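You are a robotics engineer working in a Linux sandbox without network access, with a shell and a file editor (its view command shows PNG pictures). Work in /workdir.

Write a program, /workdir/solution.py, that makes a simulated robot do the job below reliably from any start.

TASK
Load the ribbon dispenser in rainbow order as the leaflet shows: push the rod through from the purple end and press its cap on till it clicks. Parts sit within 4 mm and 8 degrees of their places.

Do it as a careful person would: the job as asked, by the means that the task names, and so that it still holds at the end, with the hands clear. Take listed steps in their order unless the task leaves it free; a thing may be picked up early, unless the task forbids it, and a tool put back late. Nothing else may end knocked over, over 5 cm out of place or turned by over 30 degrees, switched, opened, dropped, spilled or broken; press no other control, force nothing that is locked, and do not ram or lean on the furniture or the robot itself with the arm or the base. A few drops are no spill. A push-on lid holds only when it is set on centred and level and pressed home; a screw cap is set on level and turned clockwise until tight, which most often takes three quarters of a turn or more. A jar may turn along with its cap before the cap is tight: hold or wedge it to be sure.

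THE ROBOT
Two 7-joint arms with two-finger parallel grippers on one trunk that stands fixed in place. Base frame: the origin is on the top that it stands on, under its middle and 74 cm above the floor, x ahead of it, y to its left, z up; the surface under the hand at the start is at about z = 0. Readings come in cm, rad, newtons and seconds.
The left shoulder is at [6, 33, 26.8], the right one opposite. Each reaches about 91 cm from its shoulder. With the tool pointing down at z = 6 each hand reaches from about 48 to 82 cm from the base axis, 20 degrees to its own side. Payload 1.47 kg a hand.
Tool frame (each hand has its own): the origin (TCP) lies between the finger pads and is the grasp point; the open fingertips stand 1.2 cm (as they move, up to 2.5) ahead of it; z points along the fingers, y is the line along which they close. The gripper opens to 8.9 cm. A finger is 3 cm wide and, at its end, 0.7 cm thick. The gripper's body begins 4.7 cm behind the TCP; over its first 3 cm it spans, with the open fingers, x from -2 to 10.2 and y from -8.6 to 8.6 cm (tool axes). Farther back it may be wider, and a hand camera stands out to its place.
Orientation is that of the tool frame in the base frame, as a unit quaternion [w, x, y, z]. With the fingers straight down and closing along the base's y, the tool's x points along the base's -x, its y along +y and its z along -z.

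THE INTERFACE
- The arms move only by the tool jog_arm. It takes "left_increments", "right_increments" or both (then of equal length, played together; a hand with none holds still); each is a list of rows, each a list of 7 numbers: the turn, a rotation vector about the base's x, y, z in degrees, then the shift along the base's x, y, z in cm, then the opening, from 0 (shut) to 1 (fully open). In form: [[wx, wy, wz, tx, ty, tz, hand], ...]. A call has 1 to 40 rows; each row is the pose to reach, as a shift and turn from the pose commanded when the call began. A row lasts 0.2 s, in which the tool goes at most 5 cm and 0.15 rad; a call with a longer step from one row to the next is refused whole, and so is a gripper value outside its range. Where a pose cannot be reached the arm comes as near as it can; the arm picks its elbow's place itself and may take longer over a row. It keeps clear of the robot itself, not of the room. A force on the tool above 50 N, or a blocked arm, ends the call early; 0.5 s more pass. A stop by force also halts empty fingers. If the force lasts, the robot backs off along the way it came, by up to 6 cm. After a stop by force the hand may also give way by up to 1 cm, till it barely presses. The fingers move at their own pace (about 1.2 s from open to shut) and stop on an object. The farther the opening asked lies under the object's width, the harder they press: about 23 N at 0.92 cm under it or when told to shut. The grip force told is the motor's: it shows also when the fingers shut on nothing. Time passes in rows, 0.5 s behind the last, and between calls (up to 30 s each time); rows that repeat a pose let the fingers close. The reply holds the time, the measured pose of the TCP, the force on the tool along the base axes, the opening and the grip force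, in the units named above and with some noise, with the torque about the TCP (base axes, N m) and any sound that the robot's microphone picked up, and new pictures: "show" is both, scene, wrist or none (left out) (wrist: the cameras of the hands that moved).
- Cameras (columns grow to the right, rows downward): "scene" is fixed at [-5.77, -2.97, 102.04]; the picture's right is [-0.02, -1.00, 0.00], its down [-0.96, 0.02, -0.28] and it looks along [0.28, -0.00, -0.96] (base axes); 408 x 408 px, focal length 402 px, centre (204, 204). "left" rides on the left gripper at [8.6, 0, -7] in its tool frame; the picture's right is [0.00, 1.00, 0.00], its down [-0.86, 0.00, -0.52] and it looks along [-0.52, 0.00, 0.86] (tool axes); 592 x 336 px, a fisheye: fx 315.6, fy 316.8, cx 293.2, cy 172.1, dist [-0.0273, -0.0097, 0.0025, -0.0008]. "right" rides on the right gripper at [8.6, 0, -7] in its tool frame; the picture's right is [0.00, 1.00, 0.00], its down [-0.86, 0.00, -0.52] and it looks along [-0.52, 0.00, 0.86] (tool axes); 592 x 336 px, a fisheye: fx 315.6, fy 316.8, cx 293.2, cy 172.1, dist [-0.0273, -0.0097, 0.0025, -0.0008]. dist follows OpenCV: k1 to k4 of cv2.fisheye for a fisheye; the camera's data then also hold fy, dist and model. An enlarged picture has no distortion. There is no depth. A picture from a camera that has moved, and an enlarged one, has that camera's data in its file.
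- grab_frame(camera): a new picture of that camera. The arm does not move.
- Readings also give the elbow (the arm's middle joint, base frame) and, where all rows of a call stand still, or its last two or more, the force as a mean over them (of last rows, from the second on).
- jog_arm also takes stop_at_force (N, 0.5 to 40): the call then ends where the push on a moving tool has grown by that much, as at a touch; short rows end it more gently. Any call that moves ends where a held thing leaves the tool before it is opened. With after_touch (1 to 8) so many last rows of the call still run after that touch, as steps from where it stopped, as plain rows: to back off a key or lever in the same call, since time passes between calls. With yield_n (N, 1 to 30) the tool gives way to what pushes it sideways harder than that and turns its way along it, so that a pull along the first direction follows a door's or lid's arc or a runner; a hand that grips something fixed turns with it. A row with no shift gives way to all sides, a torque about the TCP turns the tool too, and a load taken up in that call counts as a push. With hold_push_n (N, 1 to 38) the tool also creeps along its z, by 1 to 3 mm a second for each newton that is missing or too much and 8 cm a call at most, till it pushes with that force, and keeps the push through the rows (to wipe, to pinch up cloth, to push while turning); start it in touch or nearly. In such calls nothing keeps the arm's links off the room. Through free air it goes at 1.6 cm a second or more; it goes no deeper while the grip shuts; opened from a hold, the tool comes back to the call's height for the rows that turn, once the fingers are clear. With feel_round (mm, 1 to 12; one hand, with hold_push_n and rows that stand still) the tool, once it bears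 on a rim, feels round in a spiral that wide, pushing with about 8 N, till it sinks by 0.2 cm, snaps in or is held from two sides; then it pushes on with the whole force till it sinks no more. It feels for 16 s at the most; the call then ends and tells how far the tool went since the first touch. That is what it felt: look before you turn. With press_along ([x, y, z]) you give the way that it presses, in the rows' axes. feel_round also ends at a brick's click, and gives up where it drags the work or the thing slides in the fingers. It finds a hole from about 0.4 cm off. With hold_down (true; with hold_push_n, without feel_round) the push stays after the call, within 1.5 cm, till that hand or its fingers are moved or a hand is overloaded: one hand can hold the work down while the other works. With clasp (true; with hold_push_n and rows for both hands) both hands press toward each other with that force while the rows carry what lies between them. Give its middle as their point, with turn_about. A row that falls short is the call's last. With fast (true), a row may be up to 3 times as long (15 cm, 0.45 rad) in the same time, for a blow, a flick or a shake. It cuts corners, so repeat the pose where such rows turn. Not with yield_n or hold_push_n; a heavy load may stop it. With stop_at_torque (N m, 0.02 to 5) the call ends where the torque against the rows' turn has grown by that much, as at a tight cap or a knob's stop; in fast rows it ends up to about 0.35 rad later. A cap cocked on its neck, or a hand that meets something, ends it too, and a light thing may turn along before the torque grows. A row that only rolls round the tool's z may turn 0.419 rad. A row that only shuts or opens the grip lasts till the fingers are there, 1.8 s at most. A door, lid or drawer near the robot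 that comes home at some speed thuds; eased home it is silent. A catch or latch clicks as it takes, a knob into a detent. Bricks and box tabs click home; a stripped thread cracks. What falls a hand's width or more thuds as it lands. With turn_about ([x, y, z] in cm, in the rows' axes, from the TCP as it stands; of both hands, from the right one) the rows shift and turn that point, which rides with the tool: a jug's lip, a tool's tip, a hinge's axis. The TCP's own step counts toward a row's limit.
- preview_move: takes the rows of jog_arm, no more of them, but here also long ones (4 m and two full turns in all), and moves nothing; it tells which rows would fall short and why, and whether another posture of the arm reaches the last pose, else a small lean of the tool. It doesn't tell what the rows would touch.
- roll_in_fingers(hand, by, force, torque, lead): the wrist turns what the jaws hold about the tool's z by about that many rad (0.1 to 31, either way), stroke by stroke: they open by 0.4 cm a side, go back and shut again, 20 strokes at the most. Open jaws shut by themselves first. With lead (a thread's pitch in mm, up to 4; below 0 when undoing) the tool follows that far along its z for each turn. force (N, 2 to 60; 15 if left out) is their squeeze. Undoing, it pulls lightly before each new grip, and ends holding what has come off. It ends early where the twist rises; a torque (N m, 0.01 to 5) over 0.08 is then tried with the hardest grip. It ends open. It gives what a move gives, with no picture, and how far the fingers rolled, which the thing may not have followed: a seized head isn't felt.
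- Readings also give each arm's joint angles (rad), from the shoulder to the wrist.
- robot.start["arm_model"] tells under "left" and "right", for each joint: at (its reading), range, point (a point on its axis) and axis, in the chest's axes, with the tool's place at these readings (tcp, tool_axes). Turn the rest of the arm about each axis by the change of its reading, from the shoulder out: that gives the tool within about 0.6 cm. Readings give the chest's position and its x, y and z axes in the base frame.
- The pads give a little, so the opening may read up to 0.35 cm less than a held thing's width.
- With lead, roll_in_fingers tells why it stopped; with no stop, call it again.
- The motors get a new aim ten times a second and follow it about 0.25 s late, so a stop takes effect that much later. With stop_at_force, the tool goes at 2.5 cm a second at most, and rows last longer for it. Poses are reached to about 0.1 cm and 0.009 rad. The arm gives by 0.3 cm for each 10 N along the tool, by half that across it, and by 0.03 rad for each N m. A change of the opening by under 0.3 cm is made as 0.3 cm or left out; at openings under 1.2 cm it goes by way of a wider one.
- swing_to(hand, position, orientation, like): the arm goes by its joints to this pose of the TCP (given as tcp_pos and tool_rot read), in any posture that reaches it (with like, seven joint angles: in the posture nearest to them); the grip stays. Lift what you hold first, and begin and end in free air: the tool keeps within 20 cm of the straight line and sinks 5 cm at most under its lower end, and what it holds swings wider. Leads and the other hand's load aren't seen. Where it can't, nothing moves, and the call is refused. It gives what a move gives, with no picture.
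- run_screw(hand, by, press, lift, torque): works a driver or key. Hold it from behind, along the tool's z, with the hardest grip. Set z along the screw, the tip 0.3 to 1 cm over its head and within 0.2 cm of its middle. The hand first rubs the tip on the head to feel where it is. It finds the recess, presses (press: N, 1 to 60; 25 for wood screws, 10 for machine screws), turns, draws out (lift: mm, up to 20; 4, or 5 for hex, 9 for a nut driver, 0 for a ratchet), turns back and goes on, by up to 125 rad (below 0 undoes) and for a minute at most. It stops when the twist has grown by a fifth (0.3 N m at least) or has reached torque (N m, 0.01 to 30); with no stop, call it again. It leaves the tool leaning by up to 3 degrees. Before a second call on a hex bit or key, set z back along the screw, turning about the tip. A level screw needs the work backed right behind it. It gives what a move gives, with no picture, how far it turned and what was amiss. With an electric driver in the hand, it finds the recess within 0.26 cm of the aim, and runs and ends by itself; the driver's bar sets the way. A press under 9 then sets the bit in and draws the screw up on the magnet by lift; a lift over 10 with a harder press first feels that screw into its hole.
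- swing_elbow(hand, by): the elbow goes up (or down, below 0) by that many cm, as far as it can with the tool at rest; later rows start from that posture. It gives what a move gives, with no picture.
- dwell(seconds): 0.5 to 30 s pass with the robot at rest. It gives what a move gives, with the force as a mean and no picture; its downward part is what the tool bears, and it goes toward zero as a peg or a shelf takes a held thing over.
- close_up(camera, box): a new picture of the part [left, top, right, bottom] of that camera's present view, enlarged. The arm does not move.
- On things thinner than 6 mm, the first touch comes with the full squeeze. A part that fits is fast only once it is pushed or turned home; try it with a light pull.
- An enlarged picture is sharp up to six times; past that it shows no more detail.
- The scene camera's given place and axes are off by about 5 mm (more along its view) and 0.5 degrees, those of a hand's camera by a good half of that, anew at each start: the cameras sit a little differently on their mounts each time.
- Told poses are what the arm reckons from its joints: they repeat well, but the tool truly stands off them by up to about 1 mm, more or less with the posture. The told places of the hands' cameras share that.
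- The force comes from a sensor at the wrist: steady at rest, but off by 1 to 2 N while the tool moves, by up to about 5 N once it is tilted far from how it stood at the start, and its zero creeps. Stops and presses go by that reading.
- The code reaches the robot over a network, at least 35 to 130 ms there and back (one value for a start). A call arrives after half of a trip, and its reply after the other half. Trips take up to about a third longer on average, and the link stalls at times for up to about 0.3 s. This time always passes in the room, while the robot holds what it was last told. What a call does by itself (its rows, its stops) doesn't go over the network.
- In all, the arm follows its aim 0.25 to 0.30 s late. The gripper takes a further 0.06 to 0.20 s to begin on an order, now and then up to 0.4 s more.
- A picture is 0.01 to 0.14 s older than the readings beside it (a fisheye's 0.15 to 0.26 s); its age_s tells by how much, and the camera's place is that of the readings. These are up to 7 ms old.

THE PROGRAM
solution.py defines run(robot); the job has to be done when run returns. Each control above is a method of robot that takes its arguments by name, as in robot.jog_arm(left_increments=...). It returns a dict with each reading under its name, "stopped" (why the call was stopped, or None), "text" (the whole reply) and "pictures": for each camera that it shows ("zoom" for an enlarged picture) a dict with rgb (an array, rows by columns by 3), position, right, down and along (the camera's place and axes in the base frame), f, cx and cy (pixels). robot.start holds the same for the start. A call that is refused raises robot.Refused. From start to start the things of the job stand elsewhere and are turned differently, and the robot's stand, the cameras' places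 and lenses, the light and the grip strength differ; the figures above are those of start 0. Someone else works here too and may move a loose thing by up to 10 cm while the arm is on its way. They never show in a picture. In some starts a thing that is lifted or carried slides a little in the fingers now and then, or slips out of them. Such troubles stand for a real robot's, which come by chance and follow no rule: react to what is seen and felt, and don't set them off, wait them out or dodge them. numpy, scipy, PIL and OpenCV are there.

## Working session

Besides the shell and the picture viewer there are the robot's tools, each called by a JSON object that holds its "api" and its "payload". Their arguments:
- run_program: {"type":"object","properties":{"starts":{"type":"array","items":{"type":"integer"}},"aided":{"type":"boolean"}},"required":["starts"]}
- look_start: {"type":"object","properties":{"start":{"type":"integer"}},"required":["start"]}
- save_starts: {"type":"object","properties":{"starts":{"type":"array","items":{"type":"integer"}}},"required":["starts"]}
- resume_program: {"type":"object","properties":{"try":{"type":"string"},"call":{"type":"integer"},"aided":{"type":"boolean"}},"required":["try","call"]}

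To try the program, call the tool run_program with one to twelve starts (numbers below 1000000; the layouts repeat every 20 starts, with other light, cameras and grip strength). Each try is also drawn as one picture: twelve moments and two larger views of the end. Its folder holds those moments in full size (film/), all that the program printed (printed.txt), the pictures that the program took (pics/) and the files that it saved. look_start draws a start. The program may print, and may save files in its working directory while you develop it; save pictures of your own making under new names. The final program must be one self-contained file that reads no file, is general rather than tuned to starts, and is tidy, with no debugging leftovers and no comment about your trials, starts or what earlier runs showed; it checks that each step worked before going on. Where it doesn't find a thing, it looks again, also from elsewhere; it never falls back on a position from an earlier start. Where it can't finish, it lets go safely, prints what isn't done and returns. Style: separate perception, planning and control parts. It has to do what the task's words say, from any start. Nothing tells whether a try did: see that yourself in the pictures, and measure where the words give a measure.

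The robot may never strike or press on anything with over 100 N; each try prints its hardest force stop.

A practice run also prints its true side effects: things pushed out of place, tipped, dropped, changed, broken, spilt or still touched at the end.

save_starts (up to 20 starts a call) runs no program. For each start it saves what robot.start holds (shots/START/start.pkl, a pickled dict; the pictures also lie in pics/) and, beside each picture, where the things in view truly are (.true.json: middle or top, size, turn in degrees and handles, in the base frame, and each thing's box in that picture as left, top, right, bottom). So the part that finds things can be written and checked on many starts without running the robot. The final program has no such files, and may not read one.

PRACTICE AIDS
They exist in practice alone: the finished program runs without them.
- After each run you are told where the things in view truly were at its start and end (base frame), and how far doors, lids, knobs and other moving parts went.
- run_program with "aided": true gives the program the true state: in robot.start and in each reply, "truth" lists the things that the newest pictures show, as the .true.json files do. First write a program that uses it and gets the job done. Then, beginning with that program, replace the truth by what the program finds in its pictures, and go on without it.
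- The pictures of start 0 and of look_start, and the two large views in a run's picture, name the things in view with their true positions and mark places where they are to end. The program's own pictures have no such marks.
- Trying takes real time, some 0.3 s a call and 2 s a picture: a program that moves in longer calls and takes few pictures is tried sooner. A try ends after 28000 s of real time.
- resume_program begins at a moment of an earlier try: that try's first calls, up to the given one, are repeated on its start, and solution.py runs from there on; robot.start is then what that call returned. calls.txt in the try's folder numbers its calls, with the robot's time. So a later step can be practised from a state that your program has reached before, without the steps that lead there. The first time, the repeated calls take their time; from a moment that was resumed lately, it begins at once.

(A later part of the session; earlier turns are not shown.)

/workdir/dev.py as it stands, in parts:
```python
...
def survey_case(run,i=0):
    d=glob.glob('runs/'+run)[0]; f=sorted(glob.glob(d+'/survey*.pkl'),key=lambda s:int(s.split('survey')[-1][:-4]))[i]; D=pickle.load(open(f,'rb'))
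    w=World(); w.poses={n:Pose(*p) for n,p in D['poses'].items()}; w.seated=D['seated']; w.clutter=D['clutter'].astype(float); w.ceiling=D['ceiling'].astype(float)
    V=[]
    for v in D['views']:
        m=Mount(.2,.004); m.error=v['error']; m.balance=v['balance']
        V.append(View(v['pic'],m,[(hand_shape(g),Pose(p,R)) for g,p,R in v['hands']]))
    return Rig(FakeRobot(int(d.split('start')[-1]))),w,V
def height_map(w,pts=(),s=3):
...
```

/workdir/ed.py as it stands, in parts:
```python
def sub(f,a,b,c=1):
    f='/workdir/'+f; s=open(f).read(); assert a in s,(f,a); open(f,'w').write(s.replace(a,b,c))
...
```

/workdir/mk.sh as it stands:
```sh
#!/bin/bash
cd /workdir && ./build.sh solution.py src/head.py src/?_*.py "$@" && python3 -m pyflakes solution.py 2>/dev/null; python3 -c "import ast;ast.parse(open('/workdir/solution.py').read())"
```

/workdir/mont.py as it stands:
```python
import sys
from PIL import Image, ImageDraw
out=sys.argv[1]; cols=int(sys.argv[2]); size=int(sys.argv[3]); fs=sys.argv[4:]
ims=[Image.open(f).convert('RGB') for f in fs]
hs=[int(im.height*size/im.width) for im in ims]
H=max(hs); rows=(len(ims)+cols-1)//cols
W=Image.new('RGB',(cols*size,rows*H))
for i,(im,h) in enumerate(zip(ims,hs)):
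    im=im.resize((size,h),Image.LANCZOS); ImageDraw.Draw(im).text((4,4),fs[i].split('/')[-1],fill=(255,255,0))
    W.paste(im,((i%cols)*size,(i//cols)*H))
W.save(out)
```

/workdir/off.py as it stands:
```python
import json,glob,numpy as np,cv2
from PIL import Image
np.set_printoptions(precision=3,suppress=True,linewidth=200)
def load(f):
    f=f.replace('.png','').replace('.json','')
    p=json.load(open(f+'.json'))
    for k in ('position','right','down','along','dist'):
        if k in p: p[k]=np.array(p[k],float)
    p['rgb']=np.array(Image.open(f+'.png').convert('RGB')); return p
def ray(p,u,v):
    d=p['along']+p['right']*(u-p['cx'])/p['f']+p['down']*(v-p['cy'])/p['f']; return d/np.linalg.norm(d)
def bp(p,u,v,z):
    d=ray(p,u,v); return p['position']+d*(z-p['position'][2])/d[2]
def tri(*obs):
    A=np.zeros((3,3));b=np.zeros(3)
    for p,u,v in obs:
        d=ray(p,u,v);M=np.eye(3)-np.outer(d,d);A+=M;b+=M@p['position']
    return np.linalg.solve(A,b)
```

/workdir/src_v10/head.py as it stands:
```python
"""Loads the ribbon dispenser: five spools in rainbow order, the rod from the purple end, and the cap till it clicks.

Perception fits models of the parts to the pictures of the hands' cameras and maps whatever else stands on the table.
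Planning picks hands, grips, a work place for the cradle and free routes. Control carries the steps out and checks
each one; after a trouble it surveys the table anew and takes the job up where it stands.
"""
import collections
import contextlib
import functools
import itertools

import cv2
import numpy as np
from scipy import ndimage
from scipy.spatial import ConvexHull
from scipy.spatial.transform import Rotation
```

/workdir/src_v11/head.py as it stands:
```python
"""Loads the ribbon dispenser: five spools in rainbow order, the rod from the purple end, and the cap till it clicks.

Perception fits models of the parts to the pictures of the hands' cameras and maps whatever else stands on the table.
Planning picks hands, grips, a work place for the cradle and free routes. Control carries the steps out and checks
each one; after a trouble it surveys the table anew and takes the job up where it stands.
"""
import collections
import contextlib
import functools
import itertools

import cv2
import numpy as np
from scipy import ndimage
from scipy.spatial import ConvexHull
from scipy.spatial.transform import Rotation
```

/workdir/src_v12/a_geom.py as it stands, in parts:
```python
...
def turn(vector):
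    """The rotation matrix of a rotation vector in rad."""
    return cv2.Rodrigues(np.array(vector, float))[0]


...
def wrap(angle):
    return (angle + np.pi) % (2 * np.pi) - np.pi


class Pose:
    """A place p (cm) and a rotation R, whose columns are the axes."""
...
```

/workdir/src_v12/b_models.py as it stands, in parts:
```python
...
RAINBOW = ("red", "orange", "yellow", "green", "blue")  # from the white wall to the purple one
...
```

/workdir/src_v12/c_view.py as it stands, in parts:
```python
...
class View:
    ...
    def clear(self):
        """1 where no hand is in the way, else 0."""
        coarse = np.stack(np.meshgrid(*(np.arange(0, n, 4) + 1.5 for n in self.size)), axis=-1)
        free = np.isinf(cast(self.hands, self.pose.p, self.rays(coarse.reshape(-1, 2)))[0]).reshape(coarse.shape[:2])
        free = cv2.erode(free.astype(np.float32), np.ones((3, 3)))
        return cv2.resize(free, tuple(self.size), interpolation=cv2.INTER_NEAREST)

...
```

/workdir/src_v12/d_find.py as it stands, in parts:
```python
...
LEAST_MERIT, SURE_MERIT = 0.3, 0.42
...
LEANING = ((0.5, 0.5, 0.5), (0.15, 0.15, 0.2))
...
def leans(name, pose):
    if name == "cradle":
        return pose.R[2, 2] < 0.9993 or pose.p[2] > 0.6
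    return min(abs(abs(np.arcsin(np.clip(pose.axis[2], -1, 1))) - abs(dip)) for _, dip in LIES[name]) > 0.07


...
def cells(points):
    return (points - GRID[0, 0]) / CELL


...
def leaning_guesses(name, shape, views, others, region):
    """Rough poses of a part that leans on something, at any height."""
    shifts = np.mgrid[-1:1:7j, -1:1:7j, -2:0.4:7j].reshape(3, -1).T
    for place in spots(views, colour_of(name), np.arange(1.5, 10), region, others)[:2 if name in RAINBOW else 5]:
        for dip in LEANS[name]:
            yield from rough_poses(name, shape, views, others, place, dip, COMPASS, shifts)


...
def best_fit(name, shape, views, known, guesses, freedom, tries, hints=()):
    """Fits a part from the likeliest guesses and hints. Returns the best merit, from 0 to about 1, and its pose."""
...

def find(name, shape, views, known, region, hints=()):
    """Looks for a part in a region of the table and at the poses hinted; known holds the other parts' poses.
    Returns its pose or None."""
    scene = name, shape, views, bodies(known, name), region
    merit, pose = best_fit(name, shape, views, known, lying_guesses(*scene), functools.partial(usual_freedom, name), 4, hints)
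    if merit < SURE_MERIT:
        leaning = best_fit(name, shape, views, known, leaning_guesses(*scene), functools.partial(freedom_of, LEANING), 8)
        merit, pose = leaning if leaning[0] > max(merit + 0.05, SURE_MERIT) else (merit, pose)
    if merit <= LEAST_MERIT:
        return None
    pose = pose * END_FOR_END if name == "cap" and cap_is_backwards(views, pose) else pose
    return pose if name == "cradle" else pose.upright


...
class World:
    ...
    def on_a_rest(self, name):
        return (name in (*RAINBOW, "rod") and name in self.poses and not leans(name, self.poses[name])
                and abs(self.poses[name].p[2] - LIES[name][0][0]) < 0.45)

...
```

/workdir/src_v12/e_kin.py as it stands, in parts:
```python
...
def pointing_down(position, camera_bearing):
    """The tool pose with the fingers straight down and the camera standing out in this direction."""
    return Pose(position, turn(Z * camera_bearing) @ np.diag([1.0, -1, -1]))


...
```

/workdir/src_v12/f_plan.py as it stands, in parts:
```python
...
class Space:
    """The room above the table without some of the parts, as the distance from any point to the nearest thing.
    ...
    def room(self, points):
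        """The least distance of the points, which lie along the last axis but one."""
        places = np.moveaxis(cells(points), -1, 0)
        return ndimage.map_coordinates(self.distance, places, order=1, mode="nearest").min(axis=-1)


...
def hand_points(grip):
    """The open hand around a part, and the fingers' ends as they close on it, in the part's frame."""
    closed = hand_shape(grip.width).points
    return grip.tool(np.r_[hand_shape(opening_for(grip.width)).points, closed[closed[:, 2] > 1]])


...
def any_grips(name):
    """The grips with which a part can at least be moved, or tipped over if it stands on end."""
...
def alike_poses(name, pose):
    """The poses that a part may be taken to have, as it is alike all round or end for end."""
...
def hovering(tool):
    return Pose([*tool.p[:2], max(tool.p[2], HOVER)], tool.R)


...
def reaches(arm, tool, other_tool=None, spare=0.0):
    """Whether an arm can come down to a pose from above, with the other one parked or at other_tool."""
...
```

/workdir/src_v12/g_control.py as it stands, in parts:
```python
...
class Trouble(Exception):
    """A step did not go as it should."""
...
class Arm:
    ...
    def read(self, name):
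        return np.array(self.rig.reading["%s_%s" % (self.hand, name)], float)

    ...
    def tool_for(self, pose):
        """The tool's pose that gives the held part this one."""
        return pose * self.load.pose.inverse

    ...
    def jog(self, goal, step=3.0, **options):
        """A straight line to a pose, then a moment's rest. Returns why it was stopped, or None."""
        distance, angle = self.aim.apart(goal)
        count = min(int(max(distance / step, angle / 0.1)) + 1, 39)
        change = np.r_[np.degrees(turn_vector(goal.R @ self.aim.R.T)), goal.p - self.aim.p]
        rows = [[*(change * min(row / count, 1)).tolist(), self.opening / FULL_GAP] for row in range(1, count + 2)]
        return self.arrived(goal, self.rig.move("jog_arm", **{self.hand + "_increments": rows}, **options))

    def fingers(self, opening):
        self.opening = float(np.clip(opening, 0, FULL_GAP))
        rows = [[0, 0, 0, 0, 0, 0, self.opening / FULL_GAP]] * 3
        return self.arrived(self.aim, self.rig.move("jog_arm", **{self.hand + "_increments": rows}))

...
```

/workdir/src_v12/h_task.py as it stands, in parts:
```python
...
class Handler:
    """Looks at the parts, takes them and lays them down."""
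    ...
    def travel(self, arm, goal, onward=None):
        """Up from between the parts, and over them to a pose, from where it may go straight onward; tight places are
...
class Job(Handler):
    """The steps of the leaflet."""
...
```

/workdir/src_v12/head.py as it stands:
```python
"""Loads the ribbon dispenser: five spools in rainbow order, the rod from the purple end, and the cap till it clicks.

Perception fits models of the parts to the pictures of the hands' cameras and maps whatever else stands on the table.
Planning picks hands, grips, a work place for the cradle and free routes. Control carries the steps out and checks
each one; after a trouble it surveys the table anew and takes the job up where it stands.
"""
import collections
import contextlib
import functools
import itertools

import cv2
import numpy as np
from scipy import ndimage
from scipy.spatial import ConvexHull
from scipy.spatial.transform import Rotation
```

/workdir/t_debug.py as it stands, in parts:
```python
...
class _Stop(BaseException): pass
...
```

```bash
cd /workdir && ./mk.sh && md5sum solution.py && l(){ ls runs/047_start$1/pics/*_$2.png | tail -$3 | head -$4; }; python3 mont.py v/m.png 3 592 $(l 244 left 7 3 | tail -2) $(l 244 right 7 3 | tail -1) $(l 261 left 3 3) $(l 266 right 3 2) $(l 266 left 3 3 | tail -1) $(l 273 right 7 7 | sed -n '1p;4p;5p'); cat q20.py
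```

```text
4e61ce28e268b28e053839f0ca0fb93f  solution.py
exec(open('dev.py').read())
run=sys.argv[1]; who=sys.argv[2]
_fit=fit
def fit(shape,pose,views,*a):
    p,s=_fit(shape,pose,views,*a)
    if CUR==who: print('     ',CUR,pose,'->',p,s,likeness(CUR,shape,p,views,a[2]),wood_shares(views,p,[0]))
    return p,s
_find=find
def find(name,*a):
    global CUR; CUR=name; return _find(name,*a)
for i in map(int,sys.argv[3:]):
    rig,w,V=survey_case(run,i); w0=survey_case(run,i-1)[1] if i else World()
    w0.seated=w.seated; w0.poses={n:w.poses[n] for n in w.poses if n=="cradle" and i}
    t=time.time(); w0.survey(V); print(i,w0.seated,w0.poses,time.time()-t)
    sheet([overlay(v,w0.bodies()) for v in V],2,'v/m.png')
```

View /workdir/v/m.png

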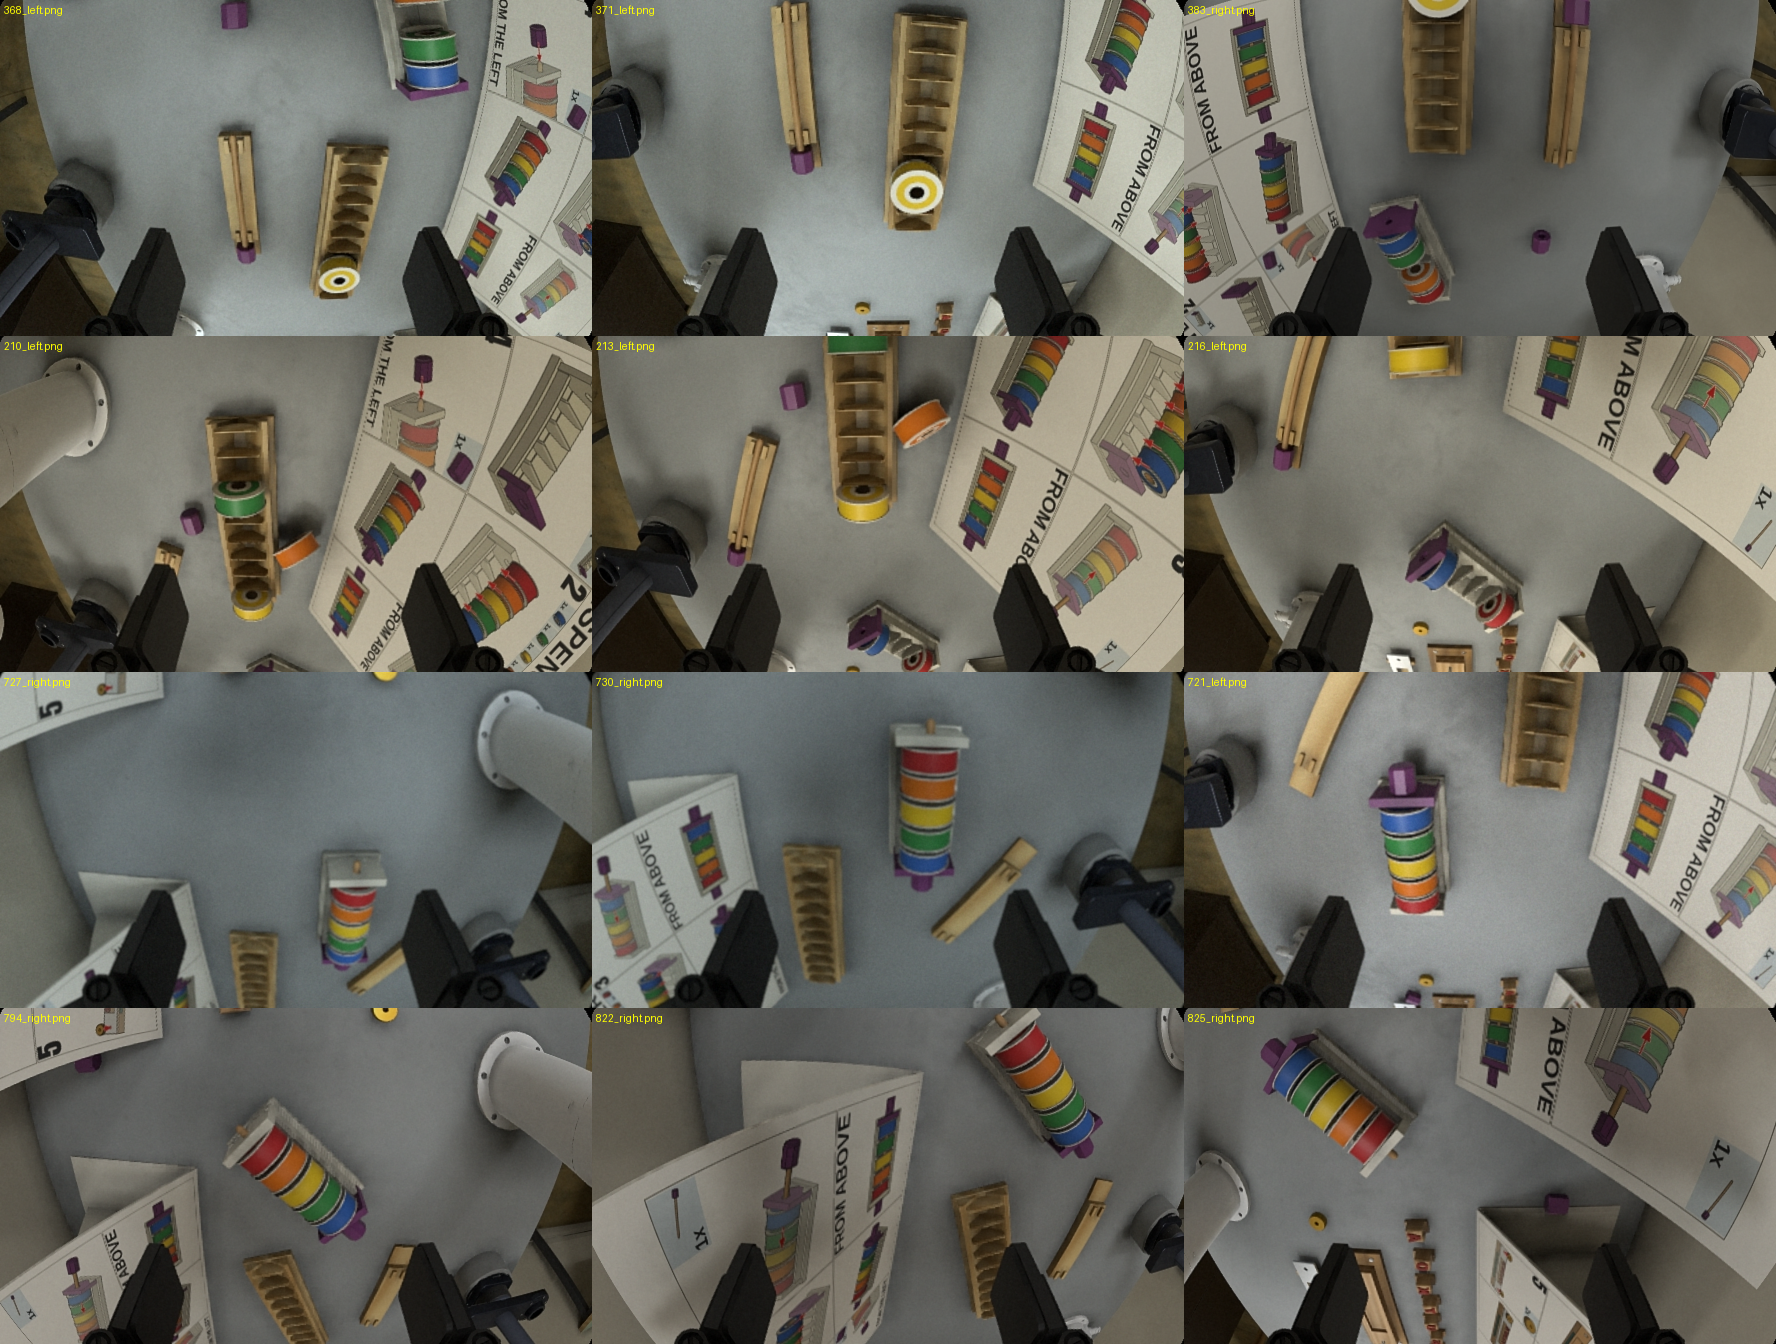

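```bash
cd /workdir && ls runs/047_start244/survey* runs/047_start261/survey* runs/047_start266/survey* runs/047_start273/survey*; sed -n 60,120p dev.py; python3 q20.py 047_start244 yellow 2
```

```text
runs/047_start244/survey032.pkl
runs/047_start244/survey151.pkl
runs/047_start244/survey290.pkl
runs/047_start244/survey320.pkl
runs/047_start244/survey344.pkl
runs/047_start244/survey374.pkl
runs/047_start261/survey032.pkl
runs/047_start261/survey150.pkl
runs/047_start261/survey174.pkl
runs/047_start261/survey198.pkl
runs/047_start266/survey032.pkl
runs/047_start266/survey121.pkl
runs/047_start266/survey268.pkl
runs/047_start266/survey381.pkl
runs/047_start266/survey513.pkl
runs/047_start266/survey576.pkl
runs/047_start266/survey600.pkl
runs/047_start266/survey654.pkl
runs/047_start266/survey678.pkl
runs/047_start273/survey032.pkl
runs/047_start273/survey065.pkl
runs/047_start273/survey103.pkl
runs/047_start273/survey218.pkl
runs/047_start273/survey308.pkl
runs/047_start273/survey359.pkl
runs/047_start273/survey461.pkl
runs/047_start273/survey504.pkl
runs/047_start273/survey534.pkl
runs/047_start273/survey603.pkl
runs/047_start273/survey694.pkl
runs/047_start273/survey724.pkl
runs/047_start273/survey748.pkl
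runs/047_start273/survey778.pkl
    D=pickle.load(open(f,'rb')); d=os.path.dirname(f)
    calls=[int(l.split()[0]) for l in open(d+'/calls.txt') if 'close_up' in l]; pics=sorted(glob.glob(d+'/pics/*_zoom.png'),key=lambda s:int(os.path.basename(s).split('_')[0]))
    V=[]; calls=calls[len(calls)-len(pics):]; off=int(os.environ.get('OFF',0))
    for v in D['views']:
        m=Mount(.2,.004); m.error=v['error']; m.balance=v['balance']
        V.append(View(load(pics[v['zoom'] if 'zoom' in v else calls.index(v['call']+off)]),m,[(hand_shape(g),Pose(p,R)) for g,p,R in v['hands']]))
    n=D['name']; D['V']=V; D['shape']=loaded_cradle(D['seated']) if n=='cradle' else SHAPES[n]
    sh=lambda m: loaded_cradle(D['seated']) if m=='cradle' else SHAPES[m]
    D['others']=[(sh(m),Pose(*p)) for m,p in D['loose'].items() if m!=n]+[(sh(m),Pose(p,R)) for m,p,R in D['loads'] if m!=n]
    key={'cradle':'dispenser cradle','rod':'wooden rod','cap':'purple end cap'}.get(n,n+' ribbon spool')
    D['true']=next((np.array(t['centre']) for t in D['truth'] if t['name']==key),None)
    D['pose']=Pose(*D['pose']); D['fit']=Pose(*D['fit'])
    return D
def run_views(d,nums):
    """survey views of a run; mounts from the finger close-ups"""
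    d=glob.glob('runs/'+d+'*')[0]; V=[]; mounts={}
    files=sorted(glob.glob(d+'/pics/*.png'),key=lambda s:int(s.split('/')[-1].split('_')[0]))
    for i,f in enumerate(files):
        h=f.split('_')[-1][:-4]
        if h in('left','right') and h not in mounts and i+1<len(files) and 'zoom' in files[i+1]:
            m=mounts[h]=Mount(.2,.004); rgb=load(f)['rgb'].reshape(-1,3)+1.0
            m.balance=(1/np.median(rgb/rgb.mean(1,keepdims=True),0)).astype(np.float32)
            calibrate(View(load(files[i+1]),m),View(load(f),m).told*HAND_CAMERA.inverse)
    for n in nums:
        f=glob.glob(d+'/pics/%03d_*.png'%n)[0]; v=View(load(f),mounts[f.split('_')[-1][:-4]])
        v.hands=[(hand_shape(8.9),v.told*HAND_CAMERA.inverse)]; V.append(v)
    return V
class FakeRobot:
    def __init__(s,k): s.start=pickle.load(open('shots/%d/start.pkl'%(k%20),'rb'))
def survey_case(run,i=0):
    d=glob.glob('runs/'+run)[0]; f=sorted(glob.glob(d+'/survey*.pkl'),key=lambda s:int(s.split('survey')[-1][:-4]))[i]; D=pickle.load(open(f,'rb'))
    w=World(); w.poses={n:Pose(*p) for n,p in D['poses'].items()}; w.seated=D['seated']; w.clutter=D['clutter'].astype(float); w.ceiling=D['ceiling'].astype(float)
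    V=[]
    for v in D['views']:
        m=Mount(.2,.004); m.error=v['error']; m.balance=v['balance']
        V.append(View(v['pic'],m,[(hand_shape(g),Pose(p,R)) for g,p,R in v['hands']]))
    return Rig(FakeRobot(int(d.split('start')[-1]))),w,V
def height_map(w,pts=(),s=3):
    H=w.clutter; im=np.zeros(H.shape+(3,),np.uint8); im[H>0]=(np.clip(H[H>0]/20,0,1)[:,None]*[150,150,150]+[90,70,60])
    col=dict(cradle=(255,255,255),red=(255,0,0),orange=(255,140,0),yellow=(255,255,0),green=(0,200,0),blue=(60,60,255),rod=(200,150,100),cap=(255,0,255))
    for x,y,r,h in FIXTURES: im[np.linalg.norm(GRID-[x,y,0],axis=-1)<r]=(0,120,120)
    for n,p in w.poses.items():
        for so in w.shape(n).solids: im[footprint(p(so.corners))]=col[n]
    im=cv2.resize(im,None,fx=s,fy=s,interpolation=cv2.INTER_NEAREST)
    for P in pts:
        for c in cells(np.asarray(P)): cv2.circle(im,(int(c[1]*s+1),int(c[0]*s+1)),1,(0,255,255),-1)
    return np.ascontiguousarray(im[::-1,::-1])
      yellow [36.40 -8.80 2.70] heading 75.0 slope 0.0 -> [36.37 -9.02 2.76] heading 73.3 slope -0.4 [0.151 0.189 0.171 0.322 0.201 0.242] [0.28] [0.652]
      yellow [36.40 -10.00 4.20] heading 30.0 slope 0.0 -> [36.41 -9.91 4.00] heading 30.0 slope -0.1 [0.116 0.221 0.24  0.253 0.152] [0.283] [0.04]
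      yellow [36.40 -11.50 2.70] heading 135.0 slope 0.0 -> [36.32 -11.41 2.78] heading 138.0 slope 0.3 [0.126 0.273 0.169 0.125 0.153] [0.248] [0.211]
      yellow [36.33 -9.83 2.90] heading -90.0 slope 51.6 -> [36.26 -9.90 3.24] heading -87.8 slope 60.6 [0.362 0.403 0.309 0.231 0.176] [0.33] [0.268]
      yellow [36.33 -10.50 2.90] heading -105.0 slope 68.8 -> [36.36 -10.57 3.52] heading -105.4 slope 81.7 [0.371 0.647 0.329 0.131 0.143] [0.367] [0.146]
      yellow [36.33 -10.83 2.90] heading -75.0 slope 83.1 -> [36.32 -10.65 3.55] heading -93.1 slope 84.5 [0.401 0.692 0.34  0.123 0.131] [0.365] [0.242]
      yellow [36.33 -9.50 2.50] heading -105.0 slope 34.4 -> [36.34 -9.63 2.63] heading -101.8 slope 37.8 [0.237 0.257 0.241 0.176 0.342] [0.3] [0.361]
      yellow [36.33 -11.17 2.90] heading 120.0 slope 83.1 -> [36.36 -10.98 2.98] heading 134.5 slope 84.8 [0.121 0.255 0.673 0.187 0.142] [0.299] [0.07]
      yellow [36.33 -10.83 2.90] heading 30.0 slope 34.4 -> [36.50 -10.79 2.87] heading 37.1 slope 43.3 [0.164 0.291 0.306 0.264 0.151] [0.277] [0.015]
      yellow [36.33 -9.83 2.90] heading 90.0 slope 68.8 -> [36.47 -9.42 3.20] heading 114.0 slope 77.4 [0.114 0.126 0.175 0.552 0.341] [0.301] [0.238]
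      yellow [36.33 -10.17 2.90] heading 0.0 slope 51.6 -> [36.29 -9.93 3.27] heading -1.4 slope 51.2 [0.22  0.236 0.21  0.245 0.209] [0.3] [0.017]
2 ('red', 'orange', 'green', 'blue') {'cradle': [41.92 21.98 -0.30] heading -75.2 slope 0.2, 'rod': [23.68 -8.15 1.68] heading 89.8 slope 0.4, 'cap': [24.41 21.24 0.87] heading -88.7 slope 0.1} 46.8339958190918
```

```bash
cd /workdir && cat > q23.py <<'E'
exec(open('dev.py').read())
run,name,i=sys.argv[1],sys.argv[2],int(sys.argv[3])
rig,w,V=survey_case(run,i); print(w.seated,w.poses, leans(name,w.poses[name]), w.on_a_rest(name))
poses=alike_poses(name,w.poses[name]); pts=[]
for shave in range(4):
    sp=Space(w,(),name,shave); R=[]
    for g in any_grips(name):
        for p in poses:
            P=p(hand_points(g)); st=-(p*g.tool).R[2,2]
            if P[:,2].min()>0.1 and st>0.55: R.append((float(sp.room(P)),g,p))
    R.sort(key=lambda r:-r[0])
    print(shave,len(R),[(round(r[0],2),r[1].width,[reaches(a,r[2]*r[1].tool) for a in rig.arms]) for r in R[:8]])
    print('   reachable',[(round(r[0],2),r[1].width) for r in R if r[0]>-0.1 and any(reaches(a,r[2]*r[1].tool) for a in rig.arms)][:10])
r=R[0]; P=r[2](hand_points(r[1])); d=ndimage.map_coordinates(sp.distance,cells(P).T,order=1,mode='nearest'); print(r[2]*r[1].tool,P[np.argsort(d)[:6]])
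Image.fromarray(height_map(w,[P[d<0.4]],5)).save('v/m_%s.png'%run[-3:])
E
python3 q23.py 047_start261 orange 1; python3 q23.py 047_start266 cap 7; python3 mont.py v/m.png 2 900 v/m_261.png v/m_266.png
```

```text
('red', 'blue') {'cradle': [31.99 -19.89 -0.09] heading 134.4 slope -0.1, 'orange': [33.75 14.49 2.89] heading -55.5 slope 30.0, 'yellow': [27.87 7.00 4.18] heading 93.3 slope -1.4, 'green': [27.69 22.68 4.26] heading 92.1 slope 0.9, 'rod': [10.08 -2.50 1.89] heading 66.0 slope -2.8, 'cap': [20.94 17.40 1.27] heading -79.7 slope -1.0} True False
0 284 [(-0.25, 5.4, [True, True]), (-0.25, 5.4, [False, True]), (-0.25, 5.4, [True, True]), (-0.25, 5.4, [False, True]), (-0.25, 5.4, [True, True]), (-0.25, 5.4, [False, True]), (-0.25, 5.4, [True, True]), (-0.25, 5.4, [True, True])]
   reachable []
1 284 [(-0.24, 2.1, [False, False]), (-0.24, 2.1, [False, False]), (-0.25, 5.4, [True, True]), (-0.25, 5.4, [False, True]), (-0.25, 5.4, [True, True]), (-0.25, 5.4, [False, True]), (-0.25, 5.4, [True, True]), (-0.25, 5.4, [False, True])]
   reachable []
2 284 [(0.11, 2.1, [False, False]), (0.11, 2.1, [False, False]), (-0.1, 2.1, [False, False]), (-0.1, 2.1, [False, False]), (-0.19, 2.1, [False, True]), (-0.19, 2.1, [False, True]), (-0.2, 2.1, [False, False]), (-0.2, 2.1, [False, False])]
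   reachable []
3 284 [(0.78, 2.1, [False, False]), (0.78, 2.1, [False, False]), (0.55, 2.1, [False, False]), (0.55, 2.1, [False, False]), (0.35, 2.1, [False, False]), (0.35, 2.1, [False, False]), (0.28, 2.1, [False, False]), (0.28, 2.1, [False, False])]
   reachable [(0.09, 2.1), (0.09, 2.1), (-0.08, 2.1), (-0.08, 2.1), (-0.08, 2.1), (-0.08, 2.1)]
[34.68 17.03 5.60] heading -161.6 slope 25.7 [[30.815 24.074  6.061]
 [31.285 21.147  5.066]
 [31.129 22.123  5.398]
 [30.972 23.099  5.729]
 [43.442 19.864 11.841]
 [43.125 19.921 11.252]]
('red', 'orange', 'yellow', 'green', 'blue', 'rod') {'cradle': [25.98 -9.78 -0.08] heading 90.2 slope 0.0, 'cap': [20.96 -44.08 0.97] heading -33.3 slope 0.0} False False
0 60 [(-0.19, 2.41, [False, False]), (-0.25, 2.41, [False, False]), (-0.25, 2.41, [False, False]), (-0.25, 2.41, [False, False]), (-0.25, 2.41, [False, False]), (-0.25, 2.41, [False, False]), (-0.25, 2.41, [False, False]), (-0.25, 2.41, [False, False])]
   reachable []
1 60 [(-0.06, 2.41, [False, False]), (-0.25, 2.41, [False, False]), (-0.25, 2.41, [False, False]), (-0.25, 2.41, [False, False]), (-0.25, 2.41, [False, False]), (-0.25, 2.41, [False, False]), (-0.25, 2.41, [False, False]), (-0.25, 2.41, [False, False])]
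   reachable []
2 60 [(-0.06, 2.41, [False, False]), (-0.25, 2.41, [False, False]), (-0.25, 2.41, [False, False]), (-0.25, 2.41, [False, False]), (-0.25, 2.41, [False, False]), (-0.25, 2.41, [False, False]), (-0.25, 2.41, [False, False]), (-0.25, 2.41, [False, False])]
   reachable []
3 60 [(-0.06, 2.41, [False, False]), (-0.25, 2.41, [False, False]), (-0.25, 2.41, [False, False]), (-0.25, 2.41, [False, False]), (-0.25, 2.41, [False, False]), (-0.25, 2.41, [False, False]), (-0.25, 2.41, [False, False]), (-0.25, 2.41, [False, False])]
   reachable []
[21.15 -44.20 2.92] heading 146.7 slope 5.0 [[ 13.188 -36.998  10.262]
 [ 11.98  -38.837  10.262]
 [ 12.584 -37.918  10.262]
 [ 28.505 -44.34    9.909]
 [ 13.524 -36.561  10.727]
 [ 25.809 -48.442   9.909]]
```

View /workdir/v/m.png

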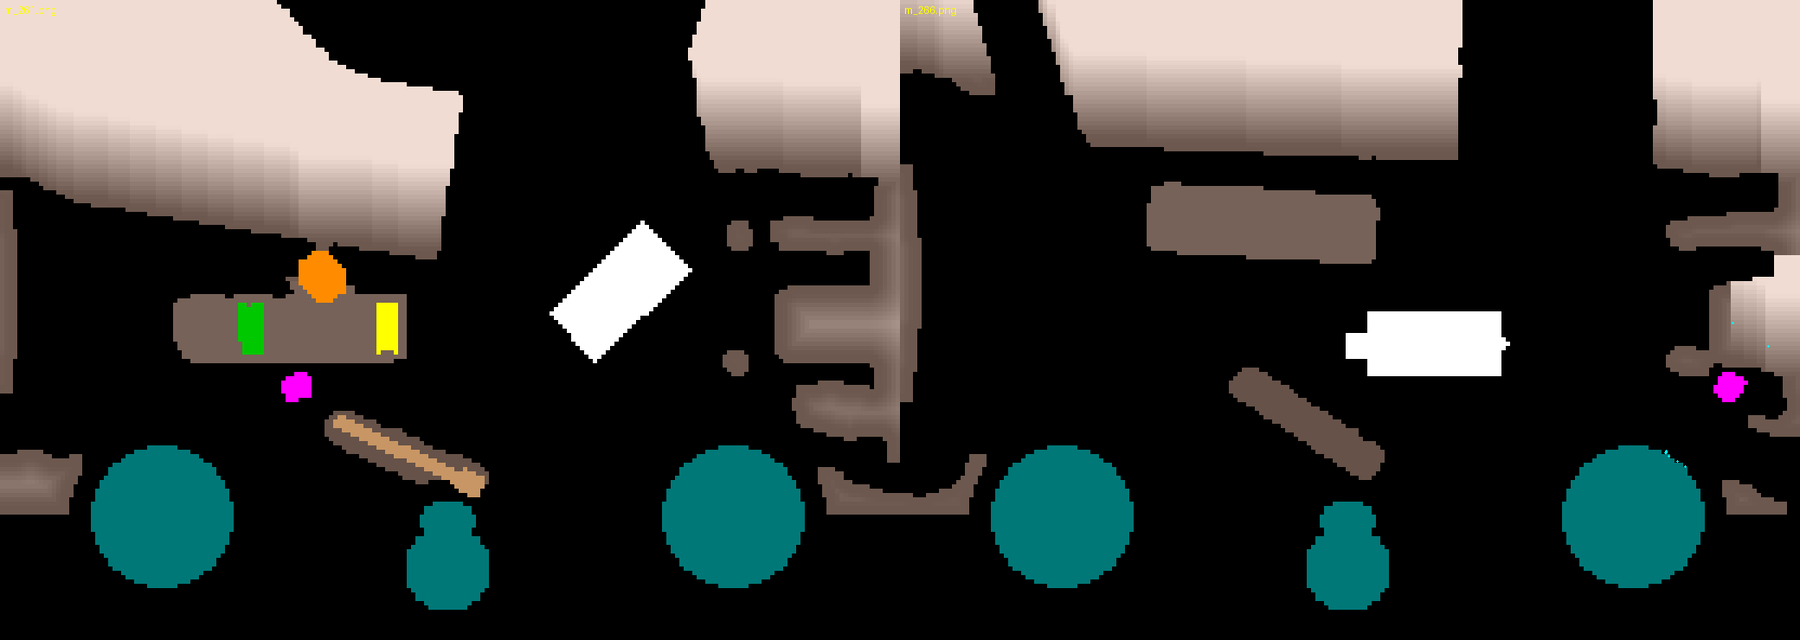

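```bash
cd /workdir && python3 - <<'E'
from ed import *
sub('src/d_find.py','''    if merit < SURE_MERIT:
        leaning = best_fit(name, shape, views, known, leaning_guesses(*scene), functools.partial(freedom_of, LEANING), 8)
        merit, pose''','''    if merit < SURE_MERIT:
        leaning = find_leaning(name, shape, views, known, leaning_guesses(*scene))
        merit, pose''')
sub('src/d_find.py','''def find(name, shape, views, known, region, hints=()):''','''def find_leaning(name, shape, views, known, guesses):
    """The same for guesses whose height is vague: the fit goes on from its own result as long as that improves."""
    freedom = functools.partial(freedom_of, LEANING)
    best, merit_before = best_fit(name, shape, views, known, guesses, freedom, 8), 0
    while best[0] > merit_before + 0.01:
        merit_before, again = best[0], best_fit(name, shape, views, known, (), freedom, 1, [best[1]])
        best = again if again[0] > merit_before else best
    return best


def find(name, shape, views, known, region, hints=()):''')
E
python3 q20.py 047_start244 yellow 2 3 4 5 | grep -v "heading.*slope 0.0 ->" | cut -c1-200 | awk '/^ /{a[n++]=$0; next} {for(i=(n>5?n-5:0);i<n;i++) print a[i]; n=0; print}'
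```

```text
      yellow [36.33 -10.83 2.90] heading 30.0 slope 34.4 -> [36.50 -10.79 2.87] heading 37.1 slope 43.3 [0.164 0.291 0.306 0.264 0.151] [0.277] [0.015]
      yellow [36.33 -9.83 2.90] heading 90.0 slope 68.8 -> [36.47 -9.42 3.20] heading 114.0 slope 77.4 [0.114 0.126 0.175 0.552 0.341] [0.301] [0.238]
      yellow [36.33 -10.17 2.90] heading 0.0 slope 51.6 -> [36.29 -9.93 3.27] heading -1.4 slope 51.2 [0.22  0.236 0.21  0.245 0.209] [0.3] [0.017]
      yellow [36.32 -10.65 3.55] heading -93.1 slope 84.5 -> [36.18 -10.00 4.34] heading 175.7 slope 89.4 [0.611 0.782 0.763 0.772 0.792] [0.673] [0.138]
      yellow [36.18 -10.00 4.34] heading 175.7 slope 89.4 -> [36.17 -9.99 4.36] heading -168.0 slope 89.5 [0.614 0.77  0.77  0.773 0.767] [0.671] [0.123]
2 ('red', 'orange', 'green', 'blue') {'cradle': [41.92 21.98 -0.30] heading -75.2 slope 0.2, 'yellow': [36.18 -10.00 4.34] heading 175.7 slope 89.4, 'rod': [23.68 -8.15 1.68] heading 89.8 slope 0.4, '
      yellow [36.67 -10.00 2.90] heading -150.0 slope 17.2 -> [36.35 -10.03 3.38] heading -149.3 slope 20.6 [0.133 0.225 0.197 0.195 0.244 0.267 0.187 0.173 0.227 0.326] [0.311] [0.078]
      yellow [36.33 -10.33 2.90] heading 105.0 slope 34.4 -> [36.29 -10.25 2.77] heading 102.7 slope 39.4 [0.166 0.213 0.299 0.366 0.19  0.075 0.269 0.165 0.212] [0.257] [0.425]
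      yellow [36.33 -10.33 2.90] heading 0.0 slope 51.6 -> [36.27 -10.07 3.28] heading -0.6 slope 50.2 [0.223 0.241 0.232 0.217 0.178 0.215 0.202 0.14  0.213] [0.287] [0.057]
      yellow [36.33 -11.00 2.90] heading 0.0 slope 83.1 -> [36.29 -10.74 3.45] heading -71.2 slope 84.2 [0.362 0.676 0.314 0.152 0.125 0.302 0.213 0.159 0.146] [0.317] [0.19]
      yellow [36.40 -10.44 3.35] heading -106.8 slope 75.6 -> [36.36 -10.65 3.55] heading -111.6 slope 82.1 [0.434 0.641 0.299 0.121 0.147 0.379 0.17  0.191 0.156] [0.32] [0.175]
3 ('red', 'orange', 'green', 'blue') {'cradle': [41.96 21.97 -0.33] heading -75.5 slope 0.2, 'rod': [23.76 -8.34 1.96] heading 90.0 slope -0.1, 'cap': [24.43 21.22 0.87] heading -88.1 slope 0.1} 75.81
      yellow [36.33 -10.33 2.90] heading 105.0 slope 34.4 -> [36.28 -10.50 2.66] heading 99.8 slope 34.6 [0.2   0.183 0.356 0.276 0.177] [0.255] [0.472]
      yellow [36.33 -10.67 2.90] heading 0.0 slope 51.6 -> [36.41 -10.61 2.98] heading 3.3 slope 52.5 [0.207 0.263 0.28  0.169 0.18 ] [0.282] [0.013]
      yellow [36.38 -9.21 3.60] heading -90.1 slope 62.5 -> [36.36 -9.37 3.93] heading -93.8 slope 70.6 [0.379 0.398 0.352 0.374 0.663] [0.442] [0.174]
      yellow [36.36 -9.37 3.93] heading -93.8 slope 70.6 -> [36.17 -10.00 4.36] heading -176.5 slope 89.2 [0.638 0.775 0.763 0.75  0.711] [0.682] [0.133]
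      yellow [36.17 -10.00 4.36] heading -176.5 slope 89.2 -> [36.16 -10.00 4.37] heading 169.7 slope 89.3 [0.638 0.762 0.763 0.747 0.699] [0.677] [0.105]
4 ('red', 'orange', 'green', 'blue') {'cradle': [41.89 22.06 -0.25] heading -75.1 slope -0.1, 'yellow': [36.17 -10.00 4.36] heading -176.5 slope 89.2, 'rod': [23.67 -8.17 1.67] heading 89.9 slope 0.2,
      yellow [36.67 -10.00 2.90] heading -165.0 slope 17.2 -> [36.43 -9.97 3.21] heading -161.9 slope 19.0 [0.13  0.19  0.16  0.169 0.22  0.134 0.182 0.149 0.225 0.28 ] [0.304] [0.07]
      yellow [36.33 -10.33 2.90] heading 0.0 slope 51.6 -> [36.27 -10.11 3.36] heading 0.9 slope 50.4 [0.222 0.258 0.244 0.236 0.189 0.223 0.192 0.188 0.213] [0.295] [0.057]
      yellow [36.67 -10.33 2.90] heading 165.0 slope 17.2 -> [36.56 -10.16 3.08] heading 166.4 slope 20.9 [0.098 0.198 0.174 0.135 0.179 0.113 0.129 0.222 0.249] [0.279] [0.127]
      yellow [36.33 -10.33 2.90] heading 105.0 slope 34.4 -> [36.30 -10.23 2.79] heading 101.8 slope 40.2 [0.173 0.217 0.304 0.351 0.192 0.081 0.265 0.167 0.22 ] [0.252] [0.438]
      yellow [36.34 -10.46 3.37] heading -99.3 slope 76.5 -> [36.33 -10.66 3.55] heading -105.0 slope 83.2 [0.49  0.701 0.345 0.124 0.156 0.355 0.194 0.201 0.148] [0.323] [0.167]
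5 ('red', 'orange', 'green', 'blue') {'cradle': [41.95 21.98 -0.34] heading -75.5 slope 0.1, 'rod': [23.69 -8.18 1.73] heading 90.0 slope -0.0, 'cap': [24.41 21.24 0.88] heading -88.2 slope -0.1} 92.3
```

```bash
cd /workdir && python3 - <<'E'
from ed import *
s=open('src/d_find.py').read()
a=s.index('def find_leaning'); b=s.index('def find(name')
s=s[:a]+'''def find_leaning(name, shape, views, known, guesses):
    """The same for guesses whose height is vague: the fit goes on a few times from its own result."""
    freedom = functools.partial(freedom_of, LEANING)
    results = [best_fit(name, shape, views, known, guesses, freedom, 8)]
    while len(results) < 4 and results[-1][0] > 0:
        results.append(best_fit(name, shape, views, known, (), freedom, 1, [results[-1][1]]))
    return max(results, key=lambda pair: pair[0])


'''+s[b:]
open('src/d_find.py','w').write(s)
E
(OMP_NUM_THREADS=1 python3 q20.py 047_start244 none 2 3 > v/a.txt & OMP_NUM_THREADS=1 python3 q20.py 047_start244 none 4 5 > v/b.txt; wait); cat v/a.txt v/b.txt | cut -c1-300; cat q21.py; grep -n "fetch\|load_spool" runs/047_start244/log.txt | tail -3
```

```text
2 ('red', 'orange', 'green', 'blue') {'cradle': [41.92 21.98 -0.30] heading -75.2 slope 0.2, 'yellow': [36.18 -10.00 4.34] heading 175.7 slope 89.4, 'rod': [23.68 -8.15 1.68] heading 89.8 slope 0.4, 'cap': [24.41 21.24 0.87] heading -88.7 slope 0.1} 36.40733098983765
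3 ('red', 'orange', 'green', 'blue') {'cradle': [41.96 21.97 -0.33] heading -75.5 slope 0.2, 'yellow': [36.21 -10.04 4.40] heading 156.7 slope 87.8, 'rod': [23.76 -8.34 1.96] heading 90.0 slope -0.1, 'cap': [24.43 21.22 0.87] heading -88.1 slope 0.1} 94.64034819602966
4 ('red', 'orange', 'green', 'blue') {'cradle': [41.89 22.06 -0.25] heading -75.1 slope -0.1, 'yellow': [36.17 -10.00 4.36] heading -176.5 slope 89.2, 'rod': [23.67 -8.17 1.67] heading 89.9 slope 0.2, 'cap': [24.40 21.27 0.89] heading -88.7 slope -0.0} 39.159308671951294
5 ('red', 'orange', 'green', 'blue') {'cradle': [41.95 21.98 -0.34] heading -75.5 slope 0.1, 'rod': [23.69 -8.18 1.73] heading 90.0 slope -0.0, 'cap': [24.41 21.24 0.88] heading -88.2 slope -0.1} 89.43887639045715
exec(open('dev.py').read())
cases=[]
for d in sorted(glob.glob('runs/04[234]_start*')):
    n=len(glob.glob(d+'/survey*.pkl'))
    cases+=[(d[5:],i) for i in range(n)]
cases=cases[int(sys.argv[1])::int(sys.argv[2])]
for run,i in cases:
    rig,w,V=survey_case(run,i); w0=World()
    if i:
        _,p,_=survey_case(run,i-1); w0.clutter,w0.ceiling=p.clutter,p.ceiling; w0.seated=w.seated
        if 'cradle' in w.poses: w0.poses={'cradle':w.poses['cradle']}
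    t=time.time(); w0.survey(V); out=[]
    if w0.seated!=w.seated: out.append('seated %s was %s'%(w0.seated,w.seated))
    for n in set(w.poses)|set(w0.poses):
        a,b=w0.poses.get(n),w.poses.get(n)
        if a is None or b is None or np.linalg.norm(a.p-b.p)>0.3 or (abs(a.axis@b.axis) if n in RAINBOW else a.axis@b.axis)<0.995: out.append('%s %s was %s'%(n,a,b))
    print(run,i,'%.0fs'%(time.time()-t),'; '.join(out),flush=True)
75:#151 cpu114 load_spool orange
111:#221 cpu135 load_spool green
126:#247 cpu141 load_spool yellow
```

```bash
cd /workdir && cat > t_dropc.py <<'E'
ROUNDS=12
_D={'left':2,'rng':None}
def _lay(self,arm,goal,_f=Handler.lay_down):
    if _D['rng'] is None: _D['rng']=np.random.default_rng(int(self.rig.robot.start['pictures']['left']['rgb'].sum())%100000)
    if arm.load.name=='cradle' and _D['left']:
        _D['left']-=1; rng=_D['rng']; share=rng.uniform(0.15,0.8)
        to=hovering(arm.tool_for(goal)); mid=arm.aim.p+(to.p-arm.aim.p)*share
        tool=pointing_down(mid,arm.aim.yaw+wrap(to.yaw-arm.aim.yaw)*share)
        try: self.travel(arm,tool); arm.jog(Pose(arm.aim.p,turn(rng.normal(0,0.06,3))@arm.aim.R))
        except NoWay: arm.setbacks.clear()
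        print('DROP cradle',arm.pose*arm.load.pose)
        arm.fingers(arm.load.width+0.6); arm.fingers(0)
        raise Trouble('dropped')
    return _f(self,arm,goal)
Handler.lay_down=_lay
def _ls(self,name,_f=Job.load_spool):
    if all(self.world.on_a_rest(n) for n in (*RAINBOW,'rod')): raise _Stop('cradle placed, all on their rests')
    return _f(self,name)
Job.load_spool=_ls
E
./mk.sh t_debug.py t_dropc.py
```

```text
(no output)
```

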